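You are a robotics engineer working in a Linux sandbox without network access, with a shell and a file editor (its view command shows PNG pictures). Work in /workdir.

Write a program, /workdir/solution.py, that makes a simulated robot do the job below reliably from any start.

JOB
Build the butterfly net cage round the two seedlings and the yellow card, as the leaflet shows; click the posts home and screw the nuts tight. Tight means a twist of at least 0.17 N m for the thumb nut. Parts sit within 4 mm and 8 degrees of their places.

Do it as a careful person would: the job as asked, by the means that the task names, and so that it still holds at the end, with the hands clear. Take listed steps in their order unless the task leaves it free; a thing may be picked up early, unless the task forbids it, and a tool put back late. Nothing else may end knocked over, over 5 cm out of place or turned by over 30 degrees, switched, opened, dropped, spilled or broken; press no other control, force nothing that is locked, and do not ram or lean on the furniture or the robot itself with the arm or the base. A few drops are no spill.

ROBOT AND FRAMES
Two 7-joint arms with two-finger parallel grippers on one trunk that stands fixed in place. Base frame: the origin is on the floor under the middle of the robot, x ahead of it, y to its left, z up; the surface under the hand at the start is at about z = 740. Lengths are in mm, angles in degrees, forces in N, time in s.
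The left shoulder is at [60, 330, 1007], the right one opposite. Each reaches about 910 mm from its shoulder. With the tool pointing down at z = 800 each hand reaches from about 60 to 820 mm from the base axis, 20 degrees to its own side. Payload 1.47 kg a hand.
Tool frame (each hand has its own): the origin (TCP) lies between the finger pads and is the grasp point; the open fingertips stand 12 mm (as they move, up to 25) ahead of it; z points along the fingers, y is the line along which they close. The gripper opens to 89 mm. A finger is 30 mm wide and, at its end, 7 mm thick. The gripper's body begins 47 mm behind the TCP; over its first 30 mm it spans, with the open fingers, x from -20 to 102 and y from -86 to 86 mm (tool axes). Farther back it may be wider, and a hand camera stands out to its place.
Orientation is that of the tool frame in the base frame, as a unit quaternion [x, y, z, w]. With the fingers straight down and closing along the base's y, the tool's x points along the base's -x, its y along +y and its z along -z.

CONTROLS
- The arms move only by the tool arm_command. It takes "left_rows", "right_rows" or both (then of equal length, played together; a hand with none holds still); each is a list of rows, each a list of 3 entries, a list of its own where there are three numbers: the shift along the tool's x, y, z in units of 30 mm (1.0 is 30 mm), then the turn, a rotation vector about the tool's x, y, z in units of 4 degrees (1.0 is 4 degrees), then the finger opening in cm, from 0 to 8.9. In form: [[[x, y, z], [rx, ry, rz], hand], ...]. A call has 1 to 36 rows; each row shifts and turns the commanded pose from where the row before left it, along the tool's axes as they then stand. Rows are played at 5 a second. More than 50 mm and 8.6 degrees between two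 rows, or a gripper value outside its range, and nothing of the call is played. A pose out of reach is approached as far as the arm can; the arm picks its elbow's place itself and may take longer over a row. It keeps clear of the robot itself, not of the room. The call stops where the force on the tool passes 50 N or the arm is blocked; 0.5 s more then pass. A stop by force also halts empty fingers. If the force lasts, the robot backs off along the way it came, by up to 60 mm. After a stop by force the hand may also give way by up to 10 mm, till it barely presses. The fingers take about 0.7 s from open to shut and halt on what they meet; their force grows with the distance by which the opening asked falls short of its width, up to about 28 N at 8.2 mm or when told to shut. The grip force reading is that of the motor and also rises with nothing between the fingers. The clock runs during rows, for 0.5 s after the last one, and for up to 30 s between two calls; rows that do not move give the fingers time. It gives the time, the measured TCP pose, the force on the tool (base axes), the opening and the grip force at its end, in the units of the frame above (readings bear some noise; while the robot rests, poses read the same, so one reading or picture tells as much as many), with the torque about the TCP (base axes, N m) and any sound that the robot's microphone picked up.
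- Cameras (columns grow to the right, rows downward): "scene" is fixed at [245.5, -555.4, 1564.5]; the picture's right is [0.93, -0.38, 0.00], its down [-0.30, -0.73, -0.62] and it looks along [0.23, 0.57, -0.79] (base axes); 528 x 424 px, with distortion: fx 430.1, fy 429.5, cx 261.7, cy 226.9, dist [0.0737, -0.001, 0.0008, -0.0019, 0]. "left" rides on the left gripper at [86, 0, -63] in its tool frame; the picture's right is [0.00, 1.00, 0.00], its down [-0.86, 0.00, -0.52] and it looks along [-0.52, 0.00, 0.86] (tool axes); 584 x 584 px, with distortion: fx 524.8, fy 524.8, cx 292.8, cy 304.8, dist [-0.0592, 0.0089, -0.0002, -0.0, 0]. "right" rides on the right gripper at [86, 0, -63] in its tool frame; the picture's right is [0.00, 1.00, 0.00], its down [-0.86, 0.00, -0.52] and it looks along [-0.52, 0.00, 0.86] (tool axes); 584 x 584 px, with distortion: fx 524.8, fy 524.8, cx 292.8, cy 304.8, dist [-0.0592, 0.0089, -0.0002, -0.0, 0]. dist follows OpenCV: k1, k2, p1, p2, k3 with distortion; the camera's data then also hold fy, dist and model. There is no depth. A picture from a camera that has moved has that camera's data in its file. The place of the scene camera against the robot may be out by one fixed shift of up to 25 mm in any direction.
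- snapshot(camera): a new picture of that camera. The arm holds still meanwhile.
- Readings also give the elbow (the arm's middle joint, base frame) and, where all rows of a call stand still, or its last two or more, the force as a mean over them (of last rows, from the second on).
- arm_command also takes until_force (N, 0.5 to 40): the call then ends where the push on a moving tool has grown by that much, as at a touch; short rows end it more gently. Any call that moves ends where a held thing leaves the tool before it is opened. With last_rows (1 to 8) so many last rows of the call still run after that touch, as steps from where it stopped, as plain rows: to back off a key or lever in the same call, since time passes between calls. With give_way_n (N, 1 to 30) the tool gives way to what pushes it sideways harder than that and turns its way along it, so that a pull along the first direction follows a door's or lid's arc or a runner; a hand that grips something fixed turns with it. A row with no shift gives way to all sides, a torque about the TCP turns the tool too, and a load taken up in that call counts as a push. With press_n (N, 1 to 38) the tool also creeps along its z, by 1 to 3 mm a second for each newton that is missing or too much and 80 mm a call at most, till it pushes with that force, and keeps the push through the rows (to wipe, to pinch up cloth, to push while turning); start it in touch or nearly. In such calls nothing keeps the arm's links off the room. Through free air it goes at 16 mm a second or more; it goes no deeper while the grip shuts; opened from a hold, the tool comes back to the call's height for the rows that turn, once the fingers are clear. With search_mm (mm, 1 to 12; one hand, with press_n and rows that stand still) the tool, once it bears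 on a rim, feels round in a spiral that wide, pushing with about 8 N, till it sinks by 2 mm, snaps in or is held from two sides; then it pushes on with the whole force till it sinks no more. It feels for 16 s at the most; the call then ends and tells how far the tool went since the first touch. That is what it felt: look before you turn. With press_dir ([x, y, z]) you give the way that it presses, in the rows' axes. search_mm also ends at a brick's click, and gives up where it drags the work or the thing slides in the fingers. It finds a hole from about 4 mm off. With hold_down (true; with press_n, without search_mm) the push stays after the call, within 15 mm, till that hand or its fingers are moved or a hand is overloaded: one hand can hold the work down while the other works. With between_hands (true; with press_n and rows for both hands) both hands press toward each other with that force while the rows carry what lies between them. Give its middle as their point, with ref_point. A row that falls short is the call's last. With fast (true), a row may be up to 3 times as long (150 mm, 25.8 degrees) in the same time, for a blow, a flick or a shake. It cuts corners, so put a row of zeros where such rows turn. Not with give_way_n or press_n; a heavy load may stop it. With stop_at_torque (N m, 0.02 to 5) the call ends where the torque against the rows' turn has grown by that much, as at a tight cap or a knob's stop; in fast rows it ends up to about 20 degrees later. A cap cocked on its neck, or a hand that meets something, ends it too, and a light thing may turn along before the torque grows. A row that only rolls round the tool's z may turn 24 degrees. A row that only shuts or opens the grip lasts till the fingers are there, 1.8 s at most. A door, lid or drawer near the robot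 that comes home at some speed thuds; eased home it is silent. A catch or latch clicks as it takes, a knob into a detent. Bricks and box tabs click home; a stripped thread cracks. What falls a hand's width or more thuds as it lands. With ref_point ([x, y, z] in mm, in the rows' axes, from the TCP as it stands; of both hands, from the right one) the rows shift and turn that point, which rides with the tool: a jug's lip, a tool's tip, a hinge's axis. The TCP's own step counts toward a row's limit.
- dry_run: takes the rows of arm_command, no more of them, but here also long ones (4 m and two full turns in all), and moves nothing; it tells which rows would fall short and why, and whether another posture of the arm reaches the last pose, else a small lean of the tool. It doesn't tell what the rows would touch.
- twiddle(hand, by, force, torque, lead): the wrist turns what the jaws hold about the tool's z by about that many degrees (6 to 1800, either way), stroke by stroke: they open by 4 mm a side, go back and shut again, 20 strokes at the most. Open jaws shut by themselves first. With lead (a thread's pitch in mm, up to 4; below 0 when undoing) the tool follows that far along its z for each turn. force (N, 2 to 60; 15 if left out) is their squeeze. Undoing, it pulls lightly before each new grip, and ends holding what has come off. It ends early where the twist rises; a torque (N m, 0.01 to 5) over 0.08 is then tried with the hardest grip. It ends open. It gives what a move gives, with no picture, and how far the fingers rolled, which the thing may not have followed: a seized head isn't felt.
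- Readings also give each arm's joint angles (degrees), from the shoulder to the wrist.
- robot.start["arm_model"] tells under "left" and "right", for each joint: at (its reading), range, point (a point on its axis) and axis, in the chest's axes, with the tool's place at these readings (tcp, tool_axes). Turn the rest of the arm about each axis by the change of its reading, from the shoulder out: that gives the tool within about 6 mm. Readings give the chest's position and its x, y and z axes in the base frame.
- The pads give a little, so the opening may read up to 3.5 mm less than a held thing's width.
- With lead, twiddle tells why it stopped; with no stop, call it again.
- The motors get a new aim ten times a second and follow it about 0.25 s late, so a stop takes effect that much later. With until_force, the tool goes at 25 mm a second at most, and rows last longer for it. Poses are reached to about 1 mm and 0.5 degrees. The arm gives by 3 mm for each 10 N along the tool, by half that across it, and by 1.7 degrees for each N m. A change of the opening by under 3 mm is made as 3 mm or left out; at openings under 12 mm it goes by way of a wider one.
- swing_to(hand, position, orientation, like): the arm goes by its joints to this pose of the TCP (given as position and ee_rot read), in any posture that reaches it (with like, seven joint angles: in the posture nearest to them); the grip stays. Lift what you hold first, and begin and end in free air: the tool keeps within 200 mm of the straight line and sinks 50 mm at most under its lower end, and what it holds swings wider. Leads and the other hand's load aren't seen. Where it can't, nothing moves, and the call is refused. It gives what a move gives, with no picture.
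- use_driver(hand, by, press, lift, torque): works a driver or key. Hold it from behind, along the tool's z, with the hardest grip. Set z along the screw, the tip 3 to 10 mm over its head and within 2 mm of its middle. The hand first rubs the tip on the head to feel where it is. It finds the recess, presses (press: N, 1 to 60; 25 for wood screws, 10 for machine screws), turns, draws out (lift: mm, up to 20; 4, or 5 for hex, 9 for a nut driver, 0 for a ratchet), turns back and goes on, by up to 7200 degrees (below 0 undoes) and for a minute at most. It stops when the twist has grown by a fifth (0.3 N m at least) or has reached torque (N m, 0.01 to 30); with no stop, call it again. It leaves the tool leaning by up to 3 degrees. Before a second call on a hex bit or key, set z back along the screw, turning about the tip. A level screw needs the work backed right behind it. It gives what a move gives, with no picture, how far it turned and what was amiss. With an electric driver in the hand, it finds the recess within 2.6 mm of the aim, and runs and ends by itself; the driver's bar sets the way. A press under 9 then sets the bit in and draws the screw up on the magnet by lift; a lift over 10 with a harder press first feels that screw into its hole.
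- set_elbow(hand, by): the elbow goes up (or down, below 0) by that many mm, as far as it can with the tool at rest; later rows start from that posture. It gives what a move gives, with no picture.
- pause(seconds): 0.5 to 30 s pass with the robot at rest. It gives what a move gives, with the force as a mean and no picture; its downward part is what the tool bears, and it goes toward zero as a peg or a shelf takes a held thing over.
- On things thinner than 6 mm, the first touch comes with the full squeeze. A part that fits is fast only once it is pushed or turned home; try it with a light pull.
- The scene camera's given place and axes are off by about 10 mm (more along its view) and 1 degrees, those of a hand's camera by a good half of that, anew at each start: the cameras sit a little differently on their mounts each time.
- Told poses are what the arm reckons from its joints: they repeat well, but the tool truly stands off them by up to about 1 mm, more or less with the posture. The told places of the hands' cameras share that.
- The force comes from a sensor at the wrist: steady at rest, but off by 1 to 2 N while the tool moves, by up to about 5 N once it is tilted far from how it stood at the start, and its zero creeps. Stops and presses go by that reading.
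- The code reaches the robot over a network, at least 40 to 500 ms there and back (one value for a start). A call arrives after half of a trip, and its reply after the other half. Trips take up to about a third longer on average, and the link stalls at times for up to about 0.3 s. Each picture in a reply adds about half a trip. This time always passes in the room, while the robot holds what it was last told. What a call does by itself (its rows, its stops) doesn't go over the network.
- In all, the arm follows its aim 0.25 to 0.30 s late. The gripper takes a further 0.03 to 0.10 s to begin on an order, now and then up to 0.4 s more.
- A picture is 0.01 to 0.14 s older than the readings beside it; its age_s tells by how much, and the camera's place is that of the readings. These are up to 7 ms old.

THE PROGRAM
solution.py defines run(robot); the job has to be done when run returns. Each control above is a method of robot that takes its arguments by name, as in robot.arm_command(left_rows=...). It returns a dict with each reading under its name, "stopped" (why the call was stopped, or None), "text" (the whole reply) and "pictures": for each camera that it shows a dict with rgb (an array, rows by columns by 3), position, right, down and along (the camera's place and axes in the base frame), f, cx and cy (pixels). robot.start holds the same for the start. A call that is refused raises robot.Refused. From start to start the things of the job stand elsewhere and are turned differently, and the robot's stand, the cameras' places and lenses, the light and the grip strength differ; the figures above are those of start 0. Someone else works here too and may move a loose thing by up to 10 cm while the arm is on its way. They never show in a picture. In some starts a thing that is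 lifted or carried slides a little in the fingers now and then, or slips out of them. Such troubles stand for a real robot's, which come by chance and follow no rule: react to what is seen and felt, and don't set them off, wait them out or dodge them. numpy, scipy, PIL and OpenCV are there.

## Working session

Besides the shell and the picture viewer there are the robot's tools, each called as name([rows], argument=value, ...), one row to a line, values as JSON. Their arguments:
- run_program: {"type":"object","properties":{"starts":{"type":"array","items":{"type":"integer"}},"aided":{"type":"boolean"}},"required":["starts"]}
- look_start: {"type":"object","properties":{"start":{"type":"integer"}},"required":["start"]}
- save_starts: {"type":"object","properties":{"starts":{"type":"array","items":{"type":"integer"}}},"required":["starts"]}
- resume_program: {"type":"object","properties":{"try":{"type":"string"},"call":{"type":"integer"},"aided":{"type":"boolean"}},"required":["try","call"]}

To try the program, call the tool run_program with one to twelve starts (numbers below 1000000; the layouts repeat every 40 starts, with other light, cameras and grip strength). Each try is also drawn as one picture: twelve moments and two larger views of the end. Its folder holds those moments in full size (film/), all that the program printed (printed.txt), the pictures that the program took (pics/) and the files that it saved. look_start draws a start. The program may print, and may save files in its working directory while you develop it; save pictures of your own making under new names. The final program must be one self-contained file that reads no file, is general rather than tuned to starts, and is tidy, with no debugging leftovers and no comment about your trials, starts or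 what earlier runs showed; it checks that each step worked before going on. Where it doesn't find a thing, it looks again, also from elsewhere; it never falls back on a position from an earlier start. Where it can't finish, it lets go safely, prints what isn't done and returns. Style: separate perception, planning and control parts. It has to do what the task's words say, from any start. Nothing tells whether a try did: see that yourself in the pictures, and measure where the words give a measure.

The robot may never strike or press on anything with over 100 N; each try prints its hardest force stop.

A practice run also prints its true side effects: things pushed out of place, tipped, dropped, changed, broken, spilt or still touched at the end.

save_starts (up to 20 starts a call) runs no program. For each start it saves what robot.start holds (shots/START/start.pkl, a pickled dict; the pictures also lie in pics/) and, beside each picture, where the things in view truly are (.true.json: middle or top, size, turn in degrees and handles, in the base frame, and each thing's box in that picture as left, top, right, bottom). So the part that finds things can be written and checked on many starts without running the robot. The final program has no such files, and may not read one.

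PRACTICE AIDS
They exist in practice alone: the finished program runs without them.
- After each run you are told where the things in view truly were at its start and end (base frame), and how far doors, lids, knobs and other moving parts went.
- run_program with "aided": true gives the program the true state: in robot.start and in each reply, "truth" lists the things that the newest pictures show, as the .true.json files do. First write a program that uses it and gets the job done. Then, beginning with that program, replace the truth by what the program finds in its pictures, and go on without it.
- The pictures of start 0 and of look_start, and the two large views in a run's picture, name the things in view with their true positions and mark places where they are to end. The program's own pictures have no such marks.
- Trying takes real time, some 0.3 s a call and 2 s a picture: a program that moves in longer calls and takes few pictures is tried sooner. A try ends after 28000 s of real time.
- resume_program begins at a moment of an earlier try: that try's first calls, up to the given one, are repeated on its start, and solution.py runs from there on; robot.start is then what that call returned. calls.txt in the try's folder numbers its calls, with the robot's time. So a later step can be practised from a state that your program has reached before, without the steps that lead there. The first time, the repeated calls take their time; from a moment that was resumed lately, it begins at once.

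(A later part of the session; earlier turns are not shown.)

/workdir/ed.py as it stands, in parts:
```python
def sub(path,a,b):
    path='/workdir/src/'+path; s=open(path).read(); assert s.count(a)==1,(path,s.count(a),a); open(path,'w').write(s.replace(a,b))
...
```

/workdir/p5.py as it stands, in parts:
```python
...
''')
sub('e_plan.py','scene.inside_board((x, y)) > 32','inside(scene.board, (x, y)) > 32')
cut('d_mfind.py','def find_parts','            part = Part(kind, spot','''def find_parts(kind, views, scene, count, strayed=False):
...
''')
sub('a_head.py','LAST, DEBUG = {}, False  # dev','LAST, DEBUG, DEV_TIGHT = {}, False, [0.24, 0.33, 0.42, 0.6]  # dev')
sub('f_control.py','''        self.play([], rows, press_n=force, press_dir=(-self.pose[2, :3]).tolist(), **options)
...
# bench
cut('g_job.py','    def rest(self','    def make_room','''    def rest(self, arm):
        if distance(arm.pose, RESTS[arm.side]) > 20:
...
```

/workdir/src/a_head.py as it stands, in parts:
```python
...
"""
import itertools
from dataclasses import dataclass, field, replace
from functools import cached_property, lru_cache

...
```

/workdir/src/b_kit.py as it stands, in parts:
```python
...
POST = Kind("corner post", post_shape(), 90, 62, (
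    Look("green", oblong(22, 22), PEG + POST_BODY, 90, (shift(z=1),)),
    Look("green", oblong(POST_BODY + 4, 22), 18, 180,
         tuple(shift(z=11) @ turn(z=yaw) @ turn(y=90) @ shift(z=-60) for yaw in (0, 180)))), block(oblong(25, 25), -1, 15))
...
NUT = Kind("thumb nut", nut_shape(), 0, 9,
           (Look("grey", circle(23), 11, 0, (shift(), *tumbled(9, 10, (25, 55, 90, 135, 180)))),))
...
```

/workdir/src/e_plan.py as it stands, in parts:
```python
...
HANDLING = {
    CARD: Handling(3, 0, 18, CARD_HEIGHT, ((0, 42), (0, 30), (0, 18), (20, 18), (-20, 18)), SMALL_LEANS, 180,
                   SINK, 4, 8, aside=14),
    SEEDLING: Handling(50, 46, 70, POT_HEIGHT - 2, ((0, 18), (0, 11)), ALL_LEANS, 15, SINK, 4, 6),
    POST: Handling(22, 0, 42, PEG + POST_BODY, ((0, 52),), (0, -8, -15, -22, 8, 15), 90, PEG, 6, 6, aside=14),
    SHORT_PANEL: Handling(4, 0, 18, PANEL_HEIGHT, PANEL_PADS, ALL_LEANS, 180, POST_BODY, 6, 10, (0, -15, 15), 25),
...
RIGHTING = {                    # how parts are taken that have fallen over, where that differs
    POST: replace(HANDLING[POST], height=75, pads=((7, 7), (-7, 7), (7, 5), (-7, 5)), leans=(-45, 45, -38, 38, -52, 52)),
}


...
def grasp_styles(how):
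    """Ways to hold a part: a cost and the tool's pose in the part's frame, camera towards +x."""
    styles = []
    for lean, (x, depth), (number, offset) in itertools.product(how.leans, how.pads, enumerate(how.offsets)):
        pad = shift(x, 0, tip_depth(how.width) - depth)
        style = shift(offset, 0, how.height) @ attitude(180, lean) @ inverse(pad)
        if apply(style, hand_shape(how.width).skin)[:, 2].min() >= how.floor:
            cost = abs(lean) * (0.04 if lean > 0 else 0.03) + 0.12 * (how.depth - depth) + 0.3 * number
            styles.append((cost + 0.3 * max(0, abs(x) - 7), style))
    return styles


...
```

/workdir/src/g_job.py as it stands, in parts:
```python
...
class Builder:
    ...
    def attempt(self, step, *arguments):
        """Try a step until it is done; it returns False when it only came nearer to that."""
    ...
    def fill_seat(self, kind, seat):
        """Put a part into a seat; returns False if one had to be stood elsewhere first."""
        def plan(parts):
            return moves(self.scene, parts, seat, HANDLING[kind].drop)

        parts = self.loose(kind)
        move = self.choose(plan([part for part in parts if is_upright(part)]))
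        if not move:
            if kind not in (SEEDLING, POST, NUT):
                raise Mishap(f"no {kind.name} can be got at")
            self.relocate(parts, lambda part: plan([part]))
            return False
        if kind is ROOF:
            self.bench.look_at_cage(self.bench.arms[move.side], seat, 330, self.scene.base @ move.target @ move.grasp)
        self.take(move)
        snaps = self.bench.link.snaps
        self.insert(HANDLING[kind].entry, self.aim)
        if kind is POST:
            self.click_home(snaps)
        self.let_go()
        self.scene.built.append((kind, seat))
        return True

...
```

```bash
cd /workdir && cat src/f_control.py; cat t36.py kv.py sm.py seg.py ed.py
```

```text
# ======================================================================================
# Control
# ======================================================================================

MOST_ROWS, ROW_SHIFT, ROW_TURN, ROW_ROLL = 36, 45.0, 8.0, 22.0
OPEN = 89.0
POSTURE = [0, 0, 0, 100, 0, 100, 0]         # joint angles with the elbow up, and shoulder and wrist unwound
WINDS_UP = "joint 1 at its end"


class Mishap(Exception):
    """A step did not go as planned."""


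class Link:
    """The robot and its newest readings."""

    def __init__(self, robot):
        self.robot, self.readings = robot, dict(robot.start)
        self.snaps = 0                      # how often a part was heard to click home

    def call(self, control, **arguments):
        try:
            reply = getattr(self.robot, control)(**arguments)
        except self.robot.Refused as refusal:
            raise Mishap(f"the robot refused {control}: {refusal}") from refusal
        self.readings.update(reply)
        self.snaps += "snap" in str(reply.get("heard"))
        trace_call(control, arguments, reply)  # dev
        return reply


def line(start, goal, step=ROW_SHIFT):
    """Poses on the straight line to a goal, a row apart."""
    rotation = turn_of(inverse(start) @ goal)
    count = int(max(distance(start, goal) / step, np.linalg.norm(rotation) / ROW_TURN)) + 1
    return [shift(*((place_of(goal) - place_of(start)) * k / count)) @ start @ turn(*(rotation * k / count))
            for k in range(1, count + 1)]


class Arm:
    def __init__(self, link, side):
        self.link, self.side = link, side
        self.order = OPEN                   # the opening that is asked of the fingers
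        self.load = np.zeros((0, 3))        # points on what it holds, in the tool's frame
        self.slack = 0.0                    # how far that could slide down in the fingers
        self.eye = Eye(link.readings["pictures"][side], self.pose)

    def reading(self, name):
        return np.array(self.link.readings[f"{self.side}_{name}"], float)

    @property
    def pose(self):
        pose = shift(*self.reading("position"))
        pose[:3, :3] = Rotation.from_quat(self.reading("ee_rot")).as_matrix()
        return pose

    @property
    def opening(self):
        return float(self.reading("grip_width"))

    def look(self):
        picture = self.link.call("snapshot", camera=self.side)["pictures"][self.side]
        return View(picture, self.eye, place_of(self.pose), self.opening)

    def rows(self, steps):
        return [[(place_of(step) / 30).tolist(), (turn_of(step) / 4).tolist(), self.order / 10] for step in steps]

    def steps_to(self, poses):
        return [inverse(before) @ after for before, after in zip([self.pose, *poses], poses)]

    def play(self, steps, rest=0, **options):
        """Play steps in the tool's frame and some rows of rest; returns why they were stopped, or None."""
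        rows = self.rows([*steps, *[shift()] * rest])
        for first in range(0, len(rows), MOST_ROWS):
            reply = self.link.call("arm_command", **{f"{self.side}_rows": rows[first:first + MOST_ROWS]}, **options)
            if reply["stopped"]:
                return reply["stopped"]
        return None

    def follow(self, poses, rest=1):
        """Go through free air along poses."""
        dense = [pose for before, after in zip([self.pose, *poses], poses) for pose in line(before, after)]
        stopped = self.play(self.steps_to(dense), rest)
        if not stopped and 10 < distance(self.pose, poses[-1]) < 30:
            stopped = self.play(self.steps_to(line(self.pose, poses[-1])), 1)
        if stopped or distance(self.pose, poses[-1]) > 10:
            note("short", self.side, self.reading("joint angles"), self.reading("elbow"), place_of(poses[-1]), distance(self.pose, poses[-1]))  # dev
            raise Mishap(f"the {self.side} arm did not get there: {stopped or 'out of reach'}")

    def dry_run(self, *ways):
        """What the robot says of some lists of poses, followed one after the other."""
        count = MOST_ROWS // len(ways) - 2
        picked = [pose for way in ways for pose in [*way[:-2][::len(way) // count + 1], *way[-2:]]]
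        return self.link.call("dry_run", **{f"{self.side}_rows": self.rows(self.steps_to(picked))})["text"]

    def reaches(self, *ways):
        """Whether the arm can follow some ways, if need be after its shoulder was unwound."""
        verdict = self.dry_run(*ways)
        return "every row is in reach" in verdict or WINDS_UP in verdict

    def settle(self, goal, within=0.45):
        """Work off what the arm misses of a pose close by."""
        for _ in range(5):
            if distance(self.pose, goal) < within and np.linalg.norm(turn_of(inverse(self.pose) @ goal)) < 0.3:
                return
            self.follow([goal])

    def feel_to(self, goal, force, step=4.0):
        """Go straight to a pose, slowly; returns whether something stopped the tool on its way."""
        return bool(self.play(self.steps_to(line(self.pose, goal, step)), rest=1, until_force=force))

    def is_wound_up(self):
        """Whether the shoulder has gone the long way round. With a load, only near its end does that count."""
        swivel, lean = self.reading("joint angles")[:2]
        return lean < 0 and abs(swivel) > (150 if len(self.load) else 75)

    def swing_to(self, goal):
        """Go to a pose by the joints, into the unwound posture."""
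        self.link.call("swing_to", hand=self.side, position=place_of(goal).tolist(),
                       orientation=Rotation.from_matrix(goal[:3, :3]).as_quat().tolist(), like=POSTURE)

    def twist(self, point):
        """The torque on the tool about the vertical through a point, in N m."""
        lever = (place_of(self.pose) - point) / 1000
        return float((self.reading("moment") + np.cross(lever, self.reading("force")))[2])

    def set_fingers(self, opening):
        self.order = opening
        self.play([], rest=2)

    def press(self, force, rows=10, **options):
        """Push straight down with a force, and give way to what pushes from the side."""
        self.play([], rows, press_n=force, press_dir=(-self.pose[2, :3]).tolist(), **options)

    def unload(self):
        self.press(1, give_way_n=1)

    def is_anchored(self):
        """Whether what the hand holds withstands a light pull."""
        self.play([], rest=3)
        before = self.reading("force")[2]
        self.play(self.steps_to([shift(z=1.5) @ self.pose]), rest=3)
        return before - self.reading("force")[2] > 1.5


class Screwing:
    """Strokes of a hand that turn a thumb nut about its upright stud.

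    The pads creep under load, so the twist is read right after each step. Three readings count.
    """

    PITCH, STEP = 1.0, 6.0
    BEARING, TIGHT, LEAST = 0.06, 0.22, 0.185   # twists in N m: the nut bears; the aim; the least that will do

    def __init__(self, arm, axis, start, angle):
        self.arm, self.axis, self.start, self.angle = arm, axis, start, angle
        self.bears, self.twists = False, []

    def steps(self, by, most):
        """Equal steps that turn the tool clockwise about the stud and follow its thread."""
        count = max(1, int(np.ceil(abs(by) / most)))
        moved = shift(z=-self.PITCH * by / count / 360) @ turned_about(self.axis, (0, 0, -by / count), self.start)
        return [inverse(self.start) @ moved] * count

    def turned(self):
        return wrapped(-turn_of(self.arm.pose @ inverse(self.start))[2] - 90) + 90

    def twist(self):
        return sorted([0, 0, 0, *self.twists])[-3]

    def has_ended(self):
        """Whether the nut is tight, or has borne for so long that the fingers or the cage must be slipping."""
        return self.twist() >= self.TIGHT or np.sum(np.maximum.accumulate([0, *self.twists]) > 2 * self.BEARING) > 11

    def advance(self, at_rest):
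        """Turn on briskly until the nut bears, and from then on by small steps."""
        if self.bears:
            self.arm.play(self.steps(self.STEP, self.STEP / 2))
            self.twists.append(self.arm.twist(self.axis) - at_rest)
            if len(self.twists) > 2 and max(self.twists[-5:]) < self.BEARING / 2:
                self.bears, self.twists = False, []
        else:
            self.bears = bool(self.arm.play(self.steps(self.angle - self.turned(), ROW_TURN), stop_at_torque=self.BEARING))

    def stroke(self):
        """Grip, turn, let go and turn back."""
        arm, push = self.arm, inverse(self.start) @ shift(z=-0.7) @ self.start
        arm.settle(self.start, 1.3)
        at_rest = arm.twist(self.axis)
        arm.order = 0
        arm.play([shift(), push])
        if not 19 < arm.opening < 28:
            raise Mishap("there is no nut between the fingers")
        for _ in range(40):
            self.advance(at_rest)
            if self.has_ended() or self.turned() > self.angle - self.STEP:
                break
        note("stroke", self.turned(), arm.reading("force"), arm.opening, np.round(np.array(self.twists) * 100))  # dev
        arm.set_fingers(HANDLING[NUT].wide)
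        if not self.has_ended():
            arm.play(self.steps(-self.turned(), ROW_ROLL) + [inverse(push)], rest=1, fast=True)

    def run(self):
        """Returns whether the nut is tight."""
        for _ in range(int(6.5 * 360 / self.angle) + 1):
            if not self.has_ended():
                self.stroke()
        return self.twist() >= self.LEAST
from kv import *
import time
run=sys.argv[1]
K=load(run); S=K[-1]['scene']; print(K[-1]['tag'],S.board.round().tolist(), place_of(S.base))
for p in S.loose:
    if is_upright(p): continue
    H=Heights.of(S,p); how=HANDLING[p.kind]; L=[]
    for side in SHOULDERS:
      for c,st in grasp_styles(handling(p)):
        for yaw in (0,180):
            T=p.pose@turn(z=yaw)@st
            if T[2,2]<-.3: L.append((round(H.lack(apply(T,hand_shape(how.wide).skin),2)+1.5,1),side[0],round(float(c),1),round(tilt_of(T@TOOL_DOWN)),bool(in_reach(side,T)),int(stretch(side,T)),int(winding(side,T)),int(wrist_room(T))))
    print('  ',p.kind.name,p.middle.round(1),round(tilt_of(p.pose)),p.pose[:3,2].round(2),'lowest',apply(p.pose,p.kind.shape.skin)[:,2].min().round(1))
    for l in sorted(L,key=lambda l:(not l[4],l[0]))[:10]: print('     ',l)
    print('     ..');
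    for l in sorted(L)[:5]: print('     ',l)
    print([ (t['name'],t['centre'],t.get('tilt')) for t in K[-1]['truth'] if np.linalg.norm(np.array(t['centre'])-p.middle)<30])
    t=time.time(); m=next(iter(interim_moves(S,p,lambda q:True)),None); print('MOVE',m and (m.side,m.cost,m.opening,tilt_of(m.pick@TOOL_DOWN),tilt_of(m.target)),time.time()-t)
from pl import *
import pl
KINDS={k.name:k for k in NEEDED}
def scene_of(s):
    return Scene(rigid(s['base']),s['board'],[(KINDS[n].holder,p) for n,p in s['holders']],[Part(KINDS[n],p) for n,p in s['loose']],[(KINDS[n],p) for n,p in s['built']])
def load(run):
    K=pickle.load(open(sorted(glob.glob('runs/'+run+'/kept.pkl') or glob.glob('runs/'+run+'*/kept.pkl'))[0],'rb'))
    for k in K:
        v=View.__new__(View); v.__dict__.update(k['view']); v.rgb=cv2.imdecode(v.rgb,1); v._kept={}; v.eye=Eye.__new__(Eye); v.eye.__dict__.update(k['eye'])
        k['view']=v; k['scene']=scene_of(k['scene']); k['kind']=KINDS[k['kind']]
    return K
def shown(view,g=1.3,scale=1):
    im=cv2.resize(gam(view.rgb,g),None,fx=scale,fy=scale,interpolation=cv2.INTER_CUBIC); return mark(im,view,scale)
def mark(im,view,scale=1,good=(0,0,255)):
    k=0
    for T,seen in zip(LAST['traces'],LAST['seen']):
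        m=LAST['misses'][k:k+len(T.points)]; k+=len(m)
        if T.view is view:
            for p,e in zip(T.project(seen),m): cv2.circle(im,tuple(np.int32(((p+.5)*scale-.5)*16)),24,good if abs(e)<1.2 else (255,0,255) if e<90 else (255,0,0),-1,cv2.LINE_AA,4)
    return im
# one line per part: what happened
import sys,glob,re
for d in [x for a in sys.argv[1:] for x in sorted(glob.glob('runs/'+a+'*'))]:
    print('==',d[5:]); cur=''
    for l in open(d+'/log.txt'):
        w=l.split()
        if len(w)<3: print(l.rstrip()[:150]); continue
        k=w[2]; vec=[re.sub(r'\s+',' ',x).strip() for x in re.findall(r'\[([^\]]*)\]',l)]
        if k=='take':
            if cur: print(cur)
            m=re.match(r'.*take (.*) (left|right) (\S+) ',l); sw=[float(x) for x in vec[1].split()]
            cur='%s %s %s c%s l%.0f:'%(w[0],m[1].split()[-1],m[2][0].upper(),m[3][:-1],(sw[0]**2+sw[1]**2)**.5)
        elif k=='held':
            p=[float(x) for x in vec[1].split()]; t=[float(x) for x in vec[2].split()]
            if max(map(abs,p))>2 or max(map(abs,t))>2 or float(vec[0].split()[0])<.5: cur+=' held(%s|%s|%s)'%(vec[0].split()[0],vec[1],vec[2])
        elif k in('lowered','searched','pushed','pressed','poked'): cur+=' %s%.1f'%(k[:2],float(w[3]))
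        elif k=='cage':
            p=[float(x) for x in vec[1].split()]
            if float(vec[0].split()[0])<.6 or max(map(abs,p))>2.5: cur+=' cage%s(%s|%s)'%('far' if 'far' in l else '',vec[0],vec[1])
        elif k=='seated':
            p=[float(x) for x in vec[1].split()]
            if float(vec[0].split()[0])<.7 or max(map(abs,p[:2]))>2 or abs(p[2])>(5 if 'nut' in l else 2): cur+=' seat(%s|%s)'%(vec[0],vec[1])
        elif k in ('MISHAP','MOVED','PUT','RECOVER','UNWIND'): cur+=' !!'+' '.join(w[3:])[:70]
        elif k=='reply' and ('thud' in l or 'crack' in l): cur+=' THUD' if 'thud' in l else ' CRACK'
        elif k in('tight','screwed','tighten'): cur+=' '+k+'('+re.sub(r'\s+',' ',' '.join(w[3:]))[:60]+')'
    print(cur)
# python3 seg.py run from to : log lines between call numbers
import sys,glob,re
for l in open(glob.glob('runs/'+sys.argv[1]+'*/log.txt')[0]):
    m=re.match(r'#(\d+) ',l)
    if m and int(sys.argv[2])<=int(m[1])<=int(sys.argv[3]) and ' stroke ' not in l: print(re.sub(r'  +',' ',l.rstrip())[:170])
def sub(path,a,b):
    path='/workdir/src/'+path; s=open(path).read(); assert s.count(a)==1,(path,s.count(a),a); open(path,'w').write(s.replace(a,b))
def cut(path,a,b,new):
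    path='/workdir/src/'+path; s=open(path).read(); i=s.index(a); j=s.index(b,i) if b else len(s); open(path,'w').write(s[:i]+new+s[j:])
```

```bash
cd /workdir && cat src/c_0scene.py src/d_locate.py src/d_mfind.py src/d_nheld.py
```

```text
# ======================================================================================
# The scene: what is known of the things on the table
# ======================================================================================

CELL, MAP_CORNER, MAP_SIZE = 2.0, np.array([100.0, -750.0]), (460, 760)     # maps are seen from above


def cells(points):
    """Column and row of points on a map."""
    return (np.asarray(points)[..., :2] - MAP_CORNER) / CELL


def blank_map(value=0.0):
    return np.full(MAP_SIZE[::-1], value, np.float32)


def paint(chart, points, value):
    cv2.fillConvexPoly(chart, cv2.convexHull(np.int32(np.round(cells(points) * 16))), float(value), shift=4)


def inside(corners, point):
    """How far inside an outline a point lies, seen from above."""
    return cv2.pointPolygonTest(np.float32(corners[:, :2]), (float(point[0]), float(point[1])), True)


def disc(radius):
    size = 2 * int(round(radius / CELL)) + 1
    return cv2.getStructuringElement(cv2.MORPH_ELLIPSE, (size, size))


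@dataclass(eq=False)
class Part:
    kind: Kind
    pose: np.ndarray

    @property
    def middle(self):
        return apply(self.pose, [0, 0, self.kind.middle])


@dataclass
class Scene:
    base: np.ndarray
    board: np.ndarray = None                        # the corners of its top
    holders: list = field(default_factory=list)     # (shape, pose)
    loose: list = field(default_factory=list)       # parts that are still to be used
    built: list = field(default_factory=list)       # (kind, seat on the base)

    @property
    def board_height(self):
        return self.board[0, 2]

    def cage_top(self):
        """The corners of the level on the cage that a part can lie on."""
        if any(kind is ROOF for kind, _ in self.built):
            return apply(self.base, level(oblong(218, 148), POST_BODY + ROOF_PLATE))
        return apply(self.base, level(oblong(230, 160), 0))

    def ground(self, point):
        if inside(self.cage_top(), point) > 0:
            return self.cage_top()[0, 2]
        return self.board_height - (BOARD_HEIGHT if inside(self.board, point) < 0 else 0)

    def cage(self):
        return [(BASE.shape, self.base)] + [(kind.shape, self.base @ seat) for kind, seat in self.built]

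    def around_cage(self, without=None):
        return self.holders + [(part.kind.shape, part.pose) for part in self.loose if part is not without]

    def things(self, without=None):
        return self.cage() + self.around_cage(without)

    def is_taken(self, part):
        """Whether a part would pass through one that is known."""
        for other in self.loose:
            points = apply(inverse(other.pose) @ part.pose, part.kind.shape.skin)
            for solid in other.kind.shape.solids:
                if solid.tint and np.any(np.max(points @ solid.planes[:, :3].T + solid.planes[:, 3], 1) < -1.5):
                    return True
        return False

    def free_levels(self, margin):
        """The heights at which parts may lie, each with a map of where: round the cage and on it."""
        around, on_cage = blank_map(), blank_map()
        paint(around, self.board, 1)
        around = cv2.dilate(around, disc(margin))
        paint(on_cage, self.cage_top(), 1)
        for chart, height in ((around, self.board_height), (on_cage, self.cage_top()[0, 2])):
            for shape, pose in replace(self, holders=[]).things():
                for corners in (apply(pose, solid.corners) for solid in shape.solids if solid.tint):
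                    if chart is around or corners[:, 2].max() > height + 9:
                        paint(chart, corners, 0)
            yield height, chart


@dataclass
class Fit:
    """How well shapes lie on the edges in some views after they were moved."""
    move: np.ndarray
    matched: float
    looked_for: float
    weakest: float              # the share that is matched of the edges that run in the worst direction

    @property
    def share(self):
        return self.matched / max(self.looked_for, 1)

    @property
    def score(self):
        return (self.share + self.weakest) / 2


def fit_shapes(members, views, frame, spread, others=(), reaches=(6, 4, 3, 2)):
    """Move (shape, pose) members as one onto their edges; spread is given in a frame's axes."""
    cameras, frame = [inverse(view.camera) for view in views], rigid(frame)
    pairs = []
    for view, camera in zip(views, cameras):
        around = [*members, *others, (hand_shape(round(view.opening)), view.tool)]
        around = [(shape, camera @ pose) for shape, pose in around]
        pairs += [(view, shape, around[:i] + around[i + 1:]) for i, (shape, _) in enumerate(members)]

    def move(values):
        return frame @ nudge(values[:6]) @ inverse(frame)

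    def seen_at(values):
        moved = move(values)
        return [turn(*aim, 0) @ camera @ moved @ pose
                for camera, aim in zip(cameras, values[6:].reshape(-1, 2)) for _, pose in members]

    aims = [AIM_ERROR if len(views) > 1 else 0] * 2 * len(views)
    values, traces, misses = adjust(pairs, seen_at, [*spread, *aims], reaches=reaches)
    weights = np.concatenate([trace.weight for trace in traces])
    LAST.update(traces=traces, misses=misses, seen=seen_at(values), values=values)  # dev
    matched = weights * (np.abs(misses) < 1.2)
    facing = (np.vstack([trace.across for trace in traces]) @ circle(2, sides=24).T) ** 4
    return Fit(move(values), matched.sum(), weights.sum(), np.min((matched @ facing + 1) / (weights @ facing + 2)))


def likeliest(shape, views, poses, offsets, count):
    """Of all poses moved by all offsets, those whose edges meet the most contrast."""
    scored = []
    for pose in poses:
        total, number = np.zeros(len(offsets)), 0
        for view in views:
            camera = inverse(view.camera)
            trace = Trace(view, shape, camera @ pose, [(hand_shape(round(view.opening)), camera @ view.tool)])
            if len(trace.points):
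                pixels = view.project(apply(pose, trace.points)[:, None, :] + offsets)
                total += trace.contrast(pixels, max(2.0, view.focal[0] / np.linalg.norm(place_of(camera @ pose))))
                number += trace.weight.sum()
        scored.append((total.max() / (number + 10), shift(*offsets[total.argmax()]) @ pose))
    return [pose for _, pose in sorted(scored, key=lambda entry: -entry[0])[:count]]


def grid(x, y, z, step=2.0):
    """Offsets within so many mm along each axis."""
    return np.array(list(itertools.product(*(step * np.arange(-(r // step), r // step + 1) for r in (x, y, z)))))


def top_view(views, mark, z):
    """A colour mark on the level z, seen from above: its mean over the views that show a place."""
    columns, rows = np.meshgrid(*map(np.arange, MAP_SIZE))
    points = level(np.column_stack([columns.ravel(), rows.ravel()]) * CELL + MAP_CORNER, z)
    total, count = blank_map(), blank_map()
    for view in views:
        pixels, unhidden = view.project(points).reshape(*total.shape, 2), view.unhidden()
        total += sample(view.marked(mark) * unhidden, pixels)
        count += sample(unhidden, pixels)
    return total / np.maximum(count, 0.5)


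def spots(chart, look, count, least):
    """Level poses at which a look's outline fits the marks on a map best."""
    reach = int(np.linalg.norm(look.outline, axis=1).max() / CELL) + 6
    best, yaws = blank_map(-1), blank_map()
    for yaw in np.arange(0, max(look.period, 1), np.clip(150 / reach, 3, 12)):
        def filled(ring):
            points = apply(turn(z=yaw), level(ring, 0))[:, :2] / CELL + reach
            return cv2.fillConvexPoly(np.zeros((2 * reach + 1,) * 2, np.float32), np.int32(points * 16), 1, shift=4)

        inside = filled(look.outline) - (0 if look.hole is None else filled(look.hole))
        around = cv2.dilate(inside, disc(8)) - cv2.dilate(inside, disc(2))
        score = cv2.filter2D(chart, -1, inside / inside.sum() - around / around.sum())
        yaws[score > best] = yaw
        best = np.maximum(best, score)
    for _ in range(count):
        _, score, _, (column, row) = cv2.minMaxLoc(best)
        if score < least:
            return
        spot = shift(*(MAP_CORNER + CELL * np.array([column, row]))) @ turn(z=yaws[row, column])
        paint(best, apply(spot, level(look.outline * 1.6 + 5 * np.sign(look.outline), 0)), -1)
        yield spot, score


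def views_of(point, views, count=3):
    """The nearest views that show a point."""
    def shows(view):
        pixel = view.project(point)
        return view.shows(pixel, 15) and sample(view.unhidden(), pixel) > 0.5

    return sorted(filter(shows, views), key=lambda view: np.linalg.norm(place_of(view.camera) - point))[:count]


def fit_part(part, views, scene, guess, reaches=(5, 3, 2)):
    """Fit a loose part near a guess. An upright one keeps its height and stays upright."""
    free = tilt_of(guess) > 1 and len(views) > 1
    spread = [4, 4, 4 * free, 10 * free, 10 * free, 6 * bool(part.kind.period or free)]
    middle = apply(guess, [0, 0, part.kind.middle])
    fit = fit_shapes([(part.kind.shape, guess)], views, shift(*middle), spread, scene.things(part), reaches)
    return fit.move @ guess, fit


def settled(kind, pose, scene):
    """A tilted part, raised out of the ground and, if round, turned about its axis so that its y axis is level."""
    if tilt_of(pose) < 1:
        return pose
    ground = min(map(scene.ground, apply(pose, kind.shape.box.corners)))
    raised = shift(z=max(0, ground - apply(pose, kind.shape.skin)[:, 2].min())) @ pose
    return raised if kind.period else raised @ turn(z=heading(-pose[2, :2]))


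def best_pose(part, views, scene, guesses, within=10):
    """The best fit of a part near any of some poses. An upright one wins where they are close."""
    results = []
    for upright in (True, False):
        poses = [pose for pose in guesses if (tilt_of(pose) < 1) == upright]
        offsets = grid(within, within, 0 if upright or len(views) < 2 else 4)
        for guess in likeliest(part.kind.shape, views, poses, offsets, 2 if upright else 5):
            pose, fit = fit_part(part, views, scene, guess)
            if part.kind in PANELS:         # the seams of its frame are easily taken for its ends
                lengthwise = grid(14, 0, 0, 0.5) @ pose[:3, :3].T
                pose, fit = fit_part(part, views, scene, *likeliest(part.kind.shape, views, [pose], lengthwise, 1))
            results.append((fit.share + 0.04 * upright, settled(part.kind, pose, scene), fit))
        if results and max(result[0] for result in results) > 0.95:
            break
    return max(results, key=lambda result: result[0])[1:]


def find_parts(kind, views, scene, count, strayed=False):
    """Up to so many parts of a kind that are not in the scene yet. A strayed one may be anywhere."""
    levels = list(scene.free_levels(220 if strayed else 75))
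    found = []
    for (height, free), look in itertools.product(levels if strayed and kind not in (*PANELS, ROOF) else levels[:1], kind.looks):
        chart = top_view(views, look.mark, height + look.height) * free
        for spot, score in spots(chart, look, 2 * count + 3, 0.2):
            spot[2, 3] = scene.ground(place_of(spot))
            part = Part(kind, spot @ look.poses[0])
            near = views_of(part.middle, views)
            if near:
                part.pose, fit = best_pose(part, near, scene, [spot @ pose for pose in look.poses])
                if DEBUG: print("   ", kind.name, part.middle, round(tilt_of(part.pose)), len(near), round(fit.matched), round(fit.share, 2), round(score,2))  # dev
                if fit.share > 0.6 and fit.matched > 20 and not scene.is_taken(part):
                    found.append((fit.share + 0.4 * score, part))
    parts = []
    for _, part in sorted(found, key=lambda entry: -entry[0]):
        if all(np.linalg.norm(part.middle - other.middle) > 15 for other in parts):
            parts.append(part)
    return parts[:count]


def find_base(view, table_height):
    """The base's rough pose, or None. Its colour tells the camera's colour cast."""
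    look = BASE.looks[0]
    chart = top_view([view], look.mark, table_height + BOARD_HEIGHT + look.height)
    patch = level(np.array([(x, y) for x in range(-100, 101, 10) for y in (-40, -30, 30, 40)]), 0)
    for spot, _ in spots(chart, look, 4, 0.05):
        guess = shift(z=table_height + BOARD_HEIGHT) @ spot @ look.poses[0]
        view.eye.white = np.maximum(np.median(sample(view.rgb, view.project(apply(guess, patch))), 0), 1) / BASE_COLOUR
        fit = fit_shapes([(BASE.shape, guess)], [view], guess, [10, 10, 20, 0, 0, 4], reaches=(12, 8, 5, 3, 2))
        if fit.share > 0.6 and fit.matched > 200:
            return fit.move @ guess
    return None


def find_board(views, base):
    """The corners of the top of the board that the base stands on."""
    z = base[2, 3] - BASE_HEIGHT
    chart = cv2.morphologyEx(np.uint8(top_view(views, "board", z) > 0.45), cv2.MORPH_OPEN, disc(6))
    paint(chart, apply(base, level(oblong(250, 180), 0)), 1)
    labels = cv2.connectedComponents(chart)[1]
    column, row = np.int32(cells(place_of(base)))
    points = np.argwhere(labels == labels[row, column])[:, ::-1]
    return level(cv2.boxPoints(cv2.minAreaRect(np.float32(points))) * CELL + MAP_CORNER, z)


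def mount_by_fingers(view):
    """The nudge of a camera on its hand that puts the half-open fingers where a view shows them."""
    outline, told = finger_outline(view.opening), view.eye.told_mount
    trace, tries = Trace(view, outline, inverse(told)), []
    for z in range(-27, 28, 3):
        offsets = grid(22, 22, 0, 0.5) + z * UP
        contrast = trace.contrast(view.pixels(apply(inverse(told), trace.points)[:, None, :] - offsets), 3)
        tries.append(adjust([(view, outline, [])], lambda values: [inverse(told @ nudge(values))],
                            [10, 10, 20, 0, 0, 1], [*offsets[contrast.argmax()], 0, 0, 0], (8, 6, 4, 3)))
    return max(tries, key=lambda result: np.sum(np.abs(result[2]) < 1))[0]


def calibrate(views, table_height):
    """Find a camera's true place on its hand from views of the base; the first shows half-open fingers.

    Returns the base's pose, or None if the fingers' and the base's edges agree on no place.
    """
    def seen_at(values):
        mount, moved = eye.told_mount @ nudge(values[:6]), base @ nudge(values[6:12])
        cameras = [view.tool @ nudge(error) @ mount for view, error in zip(views, values[12:].reshape(-1, 6))]
        return [inverse(mount)] + [inverse(camera) @ moved for camera in cameras]

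    eye, rough = views[0].eye, mount_by_fingers(views[0])
    eye.mount = eye.told_mount @ nudge(rough)
    pairs = [(views[0], finger_outline(views[0].opening), [])]
    pairs += [(view, BASE.shape, [(hand_shape(round(view.opening)), inverse(eye.mount))]) for view in views]
    spread = [10, 10, 20, 1, 1, 1, 10, 10, 10, 0.05, 0.05, 3] + [0.7, 0.7, 0.7, 0.05, 0.05, 0.05] * len(views)
    for base in (find_base(view, table_height) for view in views):
        if base is not None:
            start = np.concatenate([rough, np.zeros(len(spread) - 6)])
            values, traces, misses = adjust(pairs, seen_at, spread, start, (20, 14, 9, 6, 4, 3, 2))
            fingers, *others = np.split(np.abs(misses) < 1, np.cumsum([len(trace.points) for trace in traces])[:-1])
            LAST.update(shares=(np.mean(fingers), min(map(np.mean, others))))  # dev
            if np.mean(fingers) > 0.8 and min(map(np.mean, others)) > 0.55:
                eye.mount = eye.told_mount @ nudge(values[:6])
                return base @ nudge(values[6:12])
    eye.mount = eye.told_mount
    return None


def fit_held(kind, view, held, slack):
    """A part's pose in the tool's frame, and the fit. It may have swung, or slid down by up to slack."""
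    shape, pads = kind.held_shape or kind.shape, view.tool @ shift(z=tip_depth(view.opening) - 10)
    pads = shift(*place_of(pads)) @ turn(z=heading(pads[:3, 1]) - 90)

    def fitted(pose, slide=3):
        spread = [0.7, 0.3, slide, 0.3, 1.5, 2 if kind is ROOF else 0.3]
        fit = fit_shapes([(shape, pose)], [view], pads, spread, reaches=(10, 6, 4, 2))
        moved = fit.move @ pose @ inverse(view.tool @ held)
        doubt = min(0.012 * tilt_of(moved) ** 2, 0.25) + 0.012 * abs(turn_of(moved)[2]) + 0.006 * distance(moved @ pads, pads)
        return fit.score - doubt, inverse(view.tool) @ fit.move @ pose, fit

    results = [fitted(view.tool @ held, 1)]
    if results[0][2].score < 0.8:
        results += [fitted(shift(z=-slide) @ view.tool @ held) for slide in np.arange(3, slack + 2, 4)]
        swung = [pads @ turn(y=y, z=z) @ inverse(pads) @ view.tool @ held
                 for y in range(-18, 19, 3) for z in (range(-9, 10, 3) if kind is ROOF else [0])]
        slides = (grid(3, 0, slack / 2 + 2, 1.0) - slack / 2 * UP) @ pads[:3, :3].T
        results += [fitted(pose) for pose in likeliest(shape, [view], swung, slides, 4)]
    return max(results, key=lambda result: result[0] + 0.04 * (result is results[0]))[1:]


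def fit_cage(view, scene, base, others=()):
    """Fit the base and its posts, or else the roof, near a guess; returns the base's pose and the fit."""
    cage = replace(scene, base=base).cage()
    firm = ([member for member in cage if member[0] is ROOF.shape]
            or [member for member in cage if member[0] in (BASE.shape, POST.shape)])
    around = [member for member in cage if all(member is not other for other in firm)]
    reach = np.clip(2000 / (view.camera[2, 3] - firm[-1][1][2, 3]), 8, 18)
    fit = fit_shapes(firm, [view], base, [3, 3, 0.7, 0, 0, 1.5], [*around, *scene.around_cage(), *others],
                     np.geomspace(reach, 2, 5))
    return fit.move @ base, fit


def search_cage(view, scene, within, others=()):
    """The best fit of the cage within some mm of where it was."""
    kind, seat = next((entry for entry in scene.built if entry[0] is ROOF), (BASE, shift()))
    turned = [scene.base @ turn(z=by) @ seat for by in np.arange(-within / 4, within / 4 + 0.1, 1.5)]
    guesses = likeliest(kind.shape, [view], turned, grid(within, within, 0, 1.0 if within < 20 else 2.5), 3)
    results = [fit_cage(view, scene, guess @ inverse(seat), others) for guess in guesses]
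    return max(results, key=lambda result: result[1].score)


def fit_seated(kind, seat, view, scene):
    """Fit a part that should sit at a seat; returns how far it is off, as a pose, and the fit."""
    pose = scene.base @ seat
    around = replace(scene, built=[entry for entry in scene.built if entry[1] is not seat]).things()
    spread = [1, 1, 2, 1, 1, 2 * bool(kind.period)]
    plays = {NUT: [shift(z=4)], CARD: [turned_about(9 * UP, (by, 0, 0), shift()) for by in (-6, -3, 3, 6)]}
    fits = [(fit_shapes([(kind.shape, guess)], [view], guess, spread, around), guess)
            for guess in (pose @ play for play in [shift(), *plays.get(kind, [])])]
    fit, guess = max(fits, key=lambda entry: entry[0].score)
    return inverse(pose) @ fit.move @ guess, fit
```

```bash
cd /workdir && python3 t36.py 040_start133; python3 seg.py 040_start107 470 530; echo; python3 seg.py 040_start107 1170 1270
```

```text
hover [[368.0, 362.0, 750.0], [370.0, -501.0, 750.0], [722.0, -500.0, 750.0], [719.0, 363.0, 750.0]] [563.38 -71.98 767.54]
   thumb nut [358.2 -43.2 751.8] 46 [-0.57  0.43  0.7 ] lowest 739.7
      (2.0, 'l', 3.2, 1, True, 409, 14, 415)
      (2.0, 'r', 2.7, 1, True, 339, 100, 415)
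      (2.0, 'r', 3.2, 1, True, 339, -79, 415)
      (2.1, 'l', 2.1, 1, True, 398, 14, 413)
      (2.1, 'l', 3.2, 1, True, 388, 14, 411)
      (2.1, 'r', 1.6, 1, True, 337, 99, 413)
      (2.1, 'r', 2.7, 1, True, 336, 97, 411)
      (2.1, 'r', 2.1, 1, True, 337, -80, 413)
      (2.1, 'r', 3.2, 1, True, 336, -82, 411)
      (2.3, 'l', 2.9, 8, True, 377, 14, 410)
     ..
      (2.0, 'l', 2.7, 1, False, 409, -165, 415)
      (2.0, 'l', 3.2, 1, True, 409, 14, 415)
      (2.0, 'r', 2.7, 1, True, 339, 100, 415)
      (2.0, 'r', 3.2, 1, True, 339, -79, 415)
      (2.1, 'l', 1.6, 1, False, 398, -165, 413)
[('thumb nut', [358.0, -44.0, 750.0], 43)]
MOVE None 12.240399599075317
#470 t780 take corner post left 1.50 [417.4 20. 777.8] 132.54 [-39.5 -35.9 0. ]
#480 t797 examined twice corner post [0.90 0.65/139] [ 0.3 -0.4 -2.2] 90.14
#487 t810 gripped 22.10 [-0.4 -0.9 1. ] [-0.5 -0.1 0.3] [ -1. 42. 38. 155. 1. -58. -31.]
#492 t819 held [0.71 0.64/24] [13.7 -0.2 -0.5] [ -0.1 -12.4 0. ] 22.10
#496 t827 lowered 0.87 [-0.2 0.1 0.9] [-0. -0.1 0.9]
#499 t836 take corner post right -0.10 [403.3 0.3 834.2] -90.00 [-0. 0. 0.]
#504 t844 examined corner post [0.05 0.08/2] [1.4 2.1 0. ] [-0. -0. 0.2]
#514 t861 examined twice corner post [0.33 0.21/46] [ -3.4 -48.6 11.2] 90.00
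#526 t886 found corner post [400.9 68.3 761.1] 91
#526 t886 MOVED a corner post is not where it was
#527 t886 take corner post left 1.90 [400.9 89.6 778.7] 89.82 [-45.9 0.1 0. ]

#1188 t2123 tight True 0.24
#1189 t2123 take thumb nut right 0.10 [422.5 117.8 777.4] -108.00 [ 7.6 -2.5 0. ]
#1196 t2136 examined thumb nut [0.00 0.05/0] [-4. -4. 0.] [0. 0. 0.]
#1206 t2152 examined twice thumb nut [0.01 0.03/0] [-5.7 10. 0. ] 0.01
#1217 t2175 found thumb nut [456.3 156.6 761.6] 90
#1217 t2175 MOVED a thumb nut is not where it was
#1218 t2175 take thumb nut left 4.40 [447.4 156.9 780.9] 178.21 [ -1.4 -45. 0. ]
#1228 t2222 examined twice thumb nut [0.87 0.84/75] [-0.2 0.3 0.8] 88.92
#1238 t2237 gripped 23.20 [-0.4 -0.4 0.4] [0.3 0.3 0.2] [ 4. 8. 24. 150. -136. 29. 155.]
#1243 t2245 held [0.85 0.34/17] [ 0.3 -0.1 -0.6] [-0. -0.3 -0. ] 23.20
#1251 t2256 lowered 1.26 [-0.6 -0.5 0.6] [0.1 0.2 1.3]
#1254 t2285 MISHAP the robot refused swing_to: it found no way there; nothing moved
#1255 t2293 swung left [-23.8 -30. -3.4 114.5 -1.9 95.5 -7.1]
#1256 t2293 take thumb nut right 1.80 [393.8 -23.3 777.7] -90.00 [60. -0. 0.]
#1266 t2329 examined twice thumb nut [0.76 0.66/63] [0.3 0.8 0. ] 90.28
```

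```bash
cd /workdir && cp -r src src_bak5 && python3 - <<'E'
from ed import *
sub('e_plan.py',"""leans=(-45, 45, -38, 38, -52, 52)),
}""","""leans=(-45, 45, -38, 38, -52, 52)),
    NUT: replace(HANDLING[NUT], pads=(*HANDLING[NUT].pads, (0, 2), (0, 0.5))),
}""")
sub('e_plan.py',"styles.append((cost + 0.3 * max(0, abs(x) - 7), style))","styles.append((cost + 0.3 * max(0, abs(x) - 7) + 1.5 * max(0, 4 - depth), style))")
sub('g_job.py',"""            if kind is POST:
                self.attempt(self.lay_out_nuts)
""","""            if kind is POST:
                with suppress(Mishap):      # a nut that cannot be got at now gets more tries in its turn
                    self.attempt(self.lay_out_nuts)
""")
sub('a_head.py',"import itertools\n","import itertools\nfrom contextlib import suppress\n")
E
python3 build.py && python3 t36.py 040_start133 | tail -3; cat pl.py build.py
```

```text
2205 lines
      (-0.1, 'l', 7.1, 8, False, 367, -165, 409)
[('thumb nut', [358.0, -44.0, 750.0], 43)]
MOVE ('right', np.float64(7.90132940974273), 40, np.float64(0.5756858641845654), np.float64(0.008103579063566941)) 2.060349464416504
import pickle,glob,sys
src=''.join(open('src/'+f).read() for f in sorted(__import__('os').listdir('src')) if f[1]=='_')
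DEBUG=False
exec(compile(src,'built','exec'))
from dd import *
np.set_printoptions(precision=2,suppress=True,linewidth=200)
def views(d):
    eyes={}
    for v in d['views']:
        if v['hand'] not in eyes: eyes[v['hand']]=Eye(v['pic'],v['tool'])
    out=[]
    for v in d['views']:
        w=View(v['pic'],eyes[v['hand']],v['tool'][:3,3],v['opening']); w.tag=v['tag']; w.hand=v['hand']; out.append(w)
    return out
def draw(view,traces,miss=None,scale=2,crop=None,g=1.3):
    im=cv2.resize(gam(view.rgb,g),None,fx=scale,fy=scale,interpolation=cv2.INTER_CUBIC)
    for t in traces:
        m=np.abs(np.sum((t.found-t.pixels)*t.across,1))+99*(t.strength<EDGE_SLOPE)
        for p,e in zip(t.pixels,m): cv2.circle(im,tuple(np.int32(((p+.5)*scale-.5)*16)),int(16*1.2),(0,255,255) if e<1 else (255,0,255),-1,cv2.LINE_AA,4)
    if crop:
        c=np.clip(np.vstack([t.pixels for t in traces if len(t.pixels)] or [[292,292]]).mean(0),crop,584-crop); x,y=np.int32(c*scale); r=int(crop*scale); im=im[y-r:y+r,x-r:x+r]
    return im
def cviews(r):
    d=data(r); V=views(d); C=pickle.load(open('cals.pkl','rb'))
    for v in V: v.eye.mount,v.eye.white=C[r,v.hand]
    return d,V
def crop(v,p,mm=25,size=300,g=1.6):
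    c=v.project(np.array(p,float)); z=apply(inverse(v.camera),p)[2]; s=size/(2*mm*524.8/z)
    M=np.array([[s,0,size/2-s*c[0]],[0,s,size/2-s*c[1]]]); return cv2.warpAffine(gam(v.rgb,g),M,(size,size),flags=cv2.INTER_CUBIC),M
def overlay(f,c,mm,size=330,g=1.4):
    ims=[];k=0;byview={}
    for T,seen in zip(f.traces,f.seen):
        m=f.misses[k:k+len(T.points)]; k+=len(m); v=T.view
        if id(v) not in byview: byview[id(v)]=crop(v,c,mm=mm,size=size,g=g)
        im,M=byview[id(v)]
        for p,e in zip(T.project(seen),m): cv2.circle(im,tuple(np.int32((M@[*p,1])*16)),22,(0,0,255) if abs(e)<1.2 else (255,0,255) if e<90 else (255,0,0),-1,cv2.LINE_AA,4)
    return [im for im,M in byview.values()]
import os,sys
src=''.join(open('src/'+f).read() for f in sorted(os.listdir('src')) if f[1]=='_')
if 'final' in sys.argv: src=''.join(l for l in src.splitlines(True) if not l.rstrip().endswith('# dev'))
else: src+=open('src/dev_tail.py').read()+''.join(open(a).read() for a in sys.argv[1:])
compile(src,'solution.py','exec'); open('solution.py','w').write(src); print(len(src.splitlines()),'lines')
```

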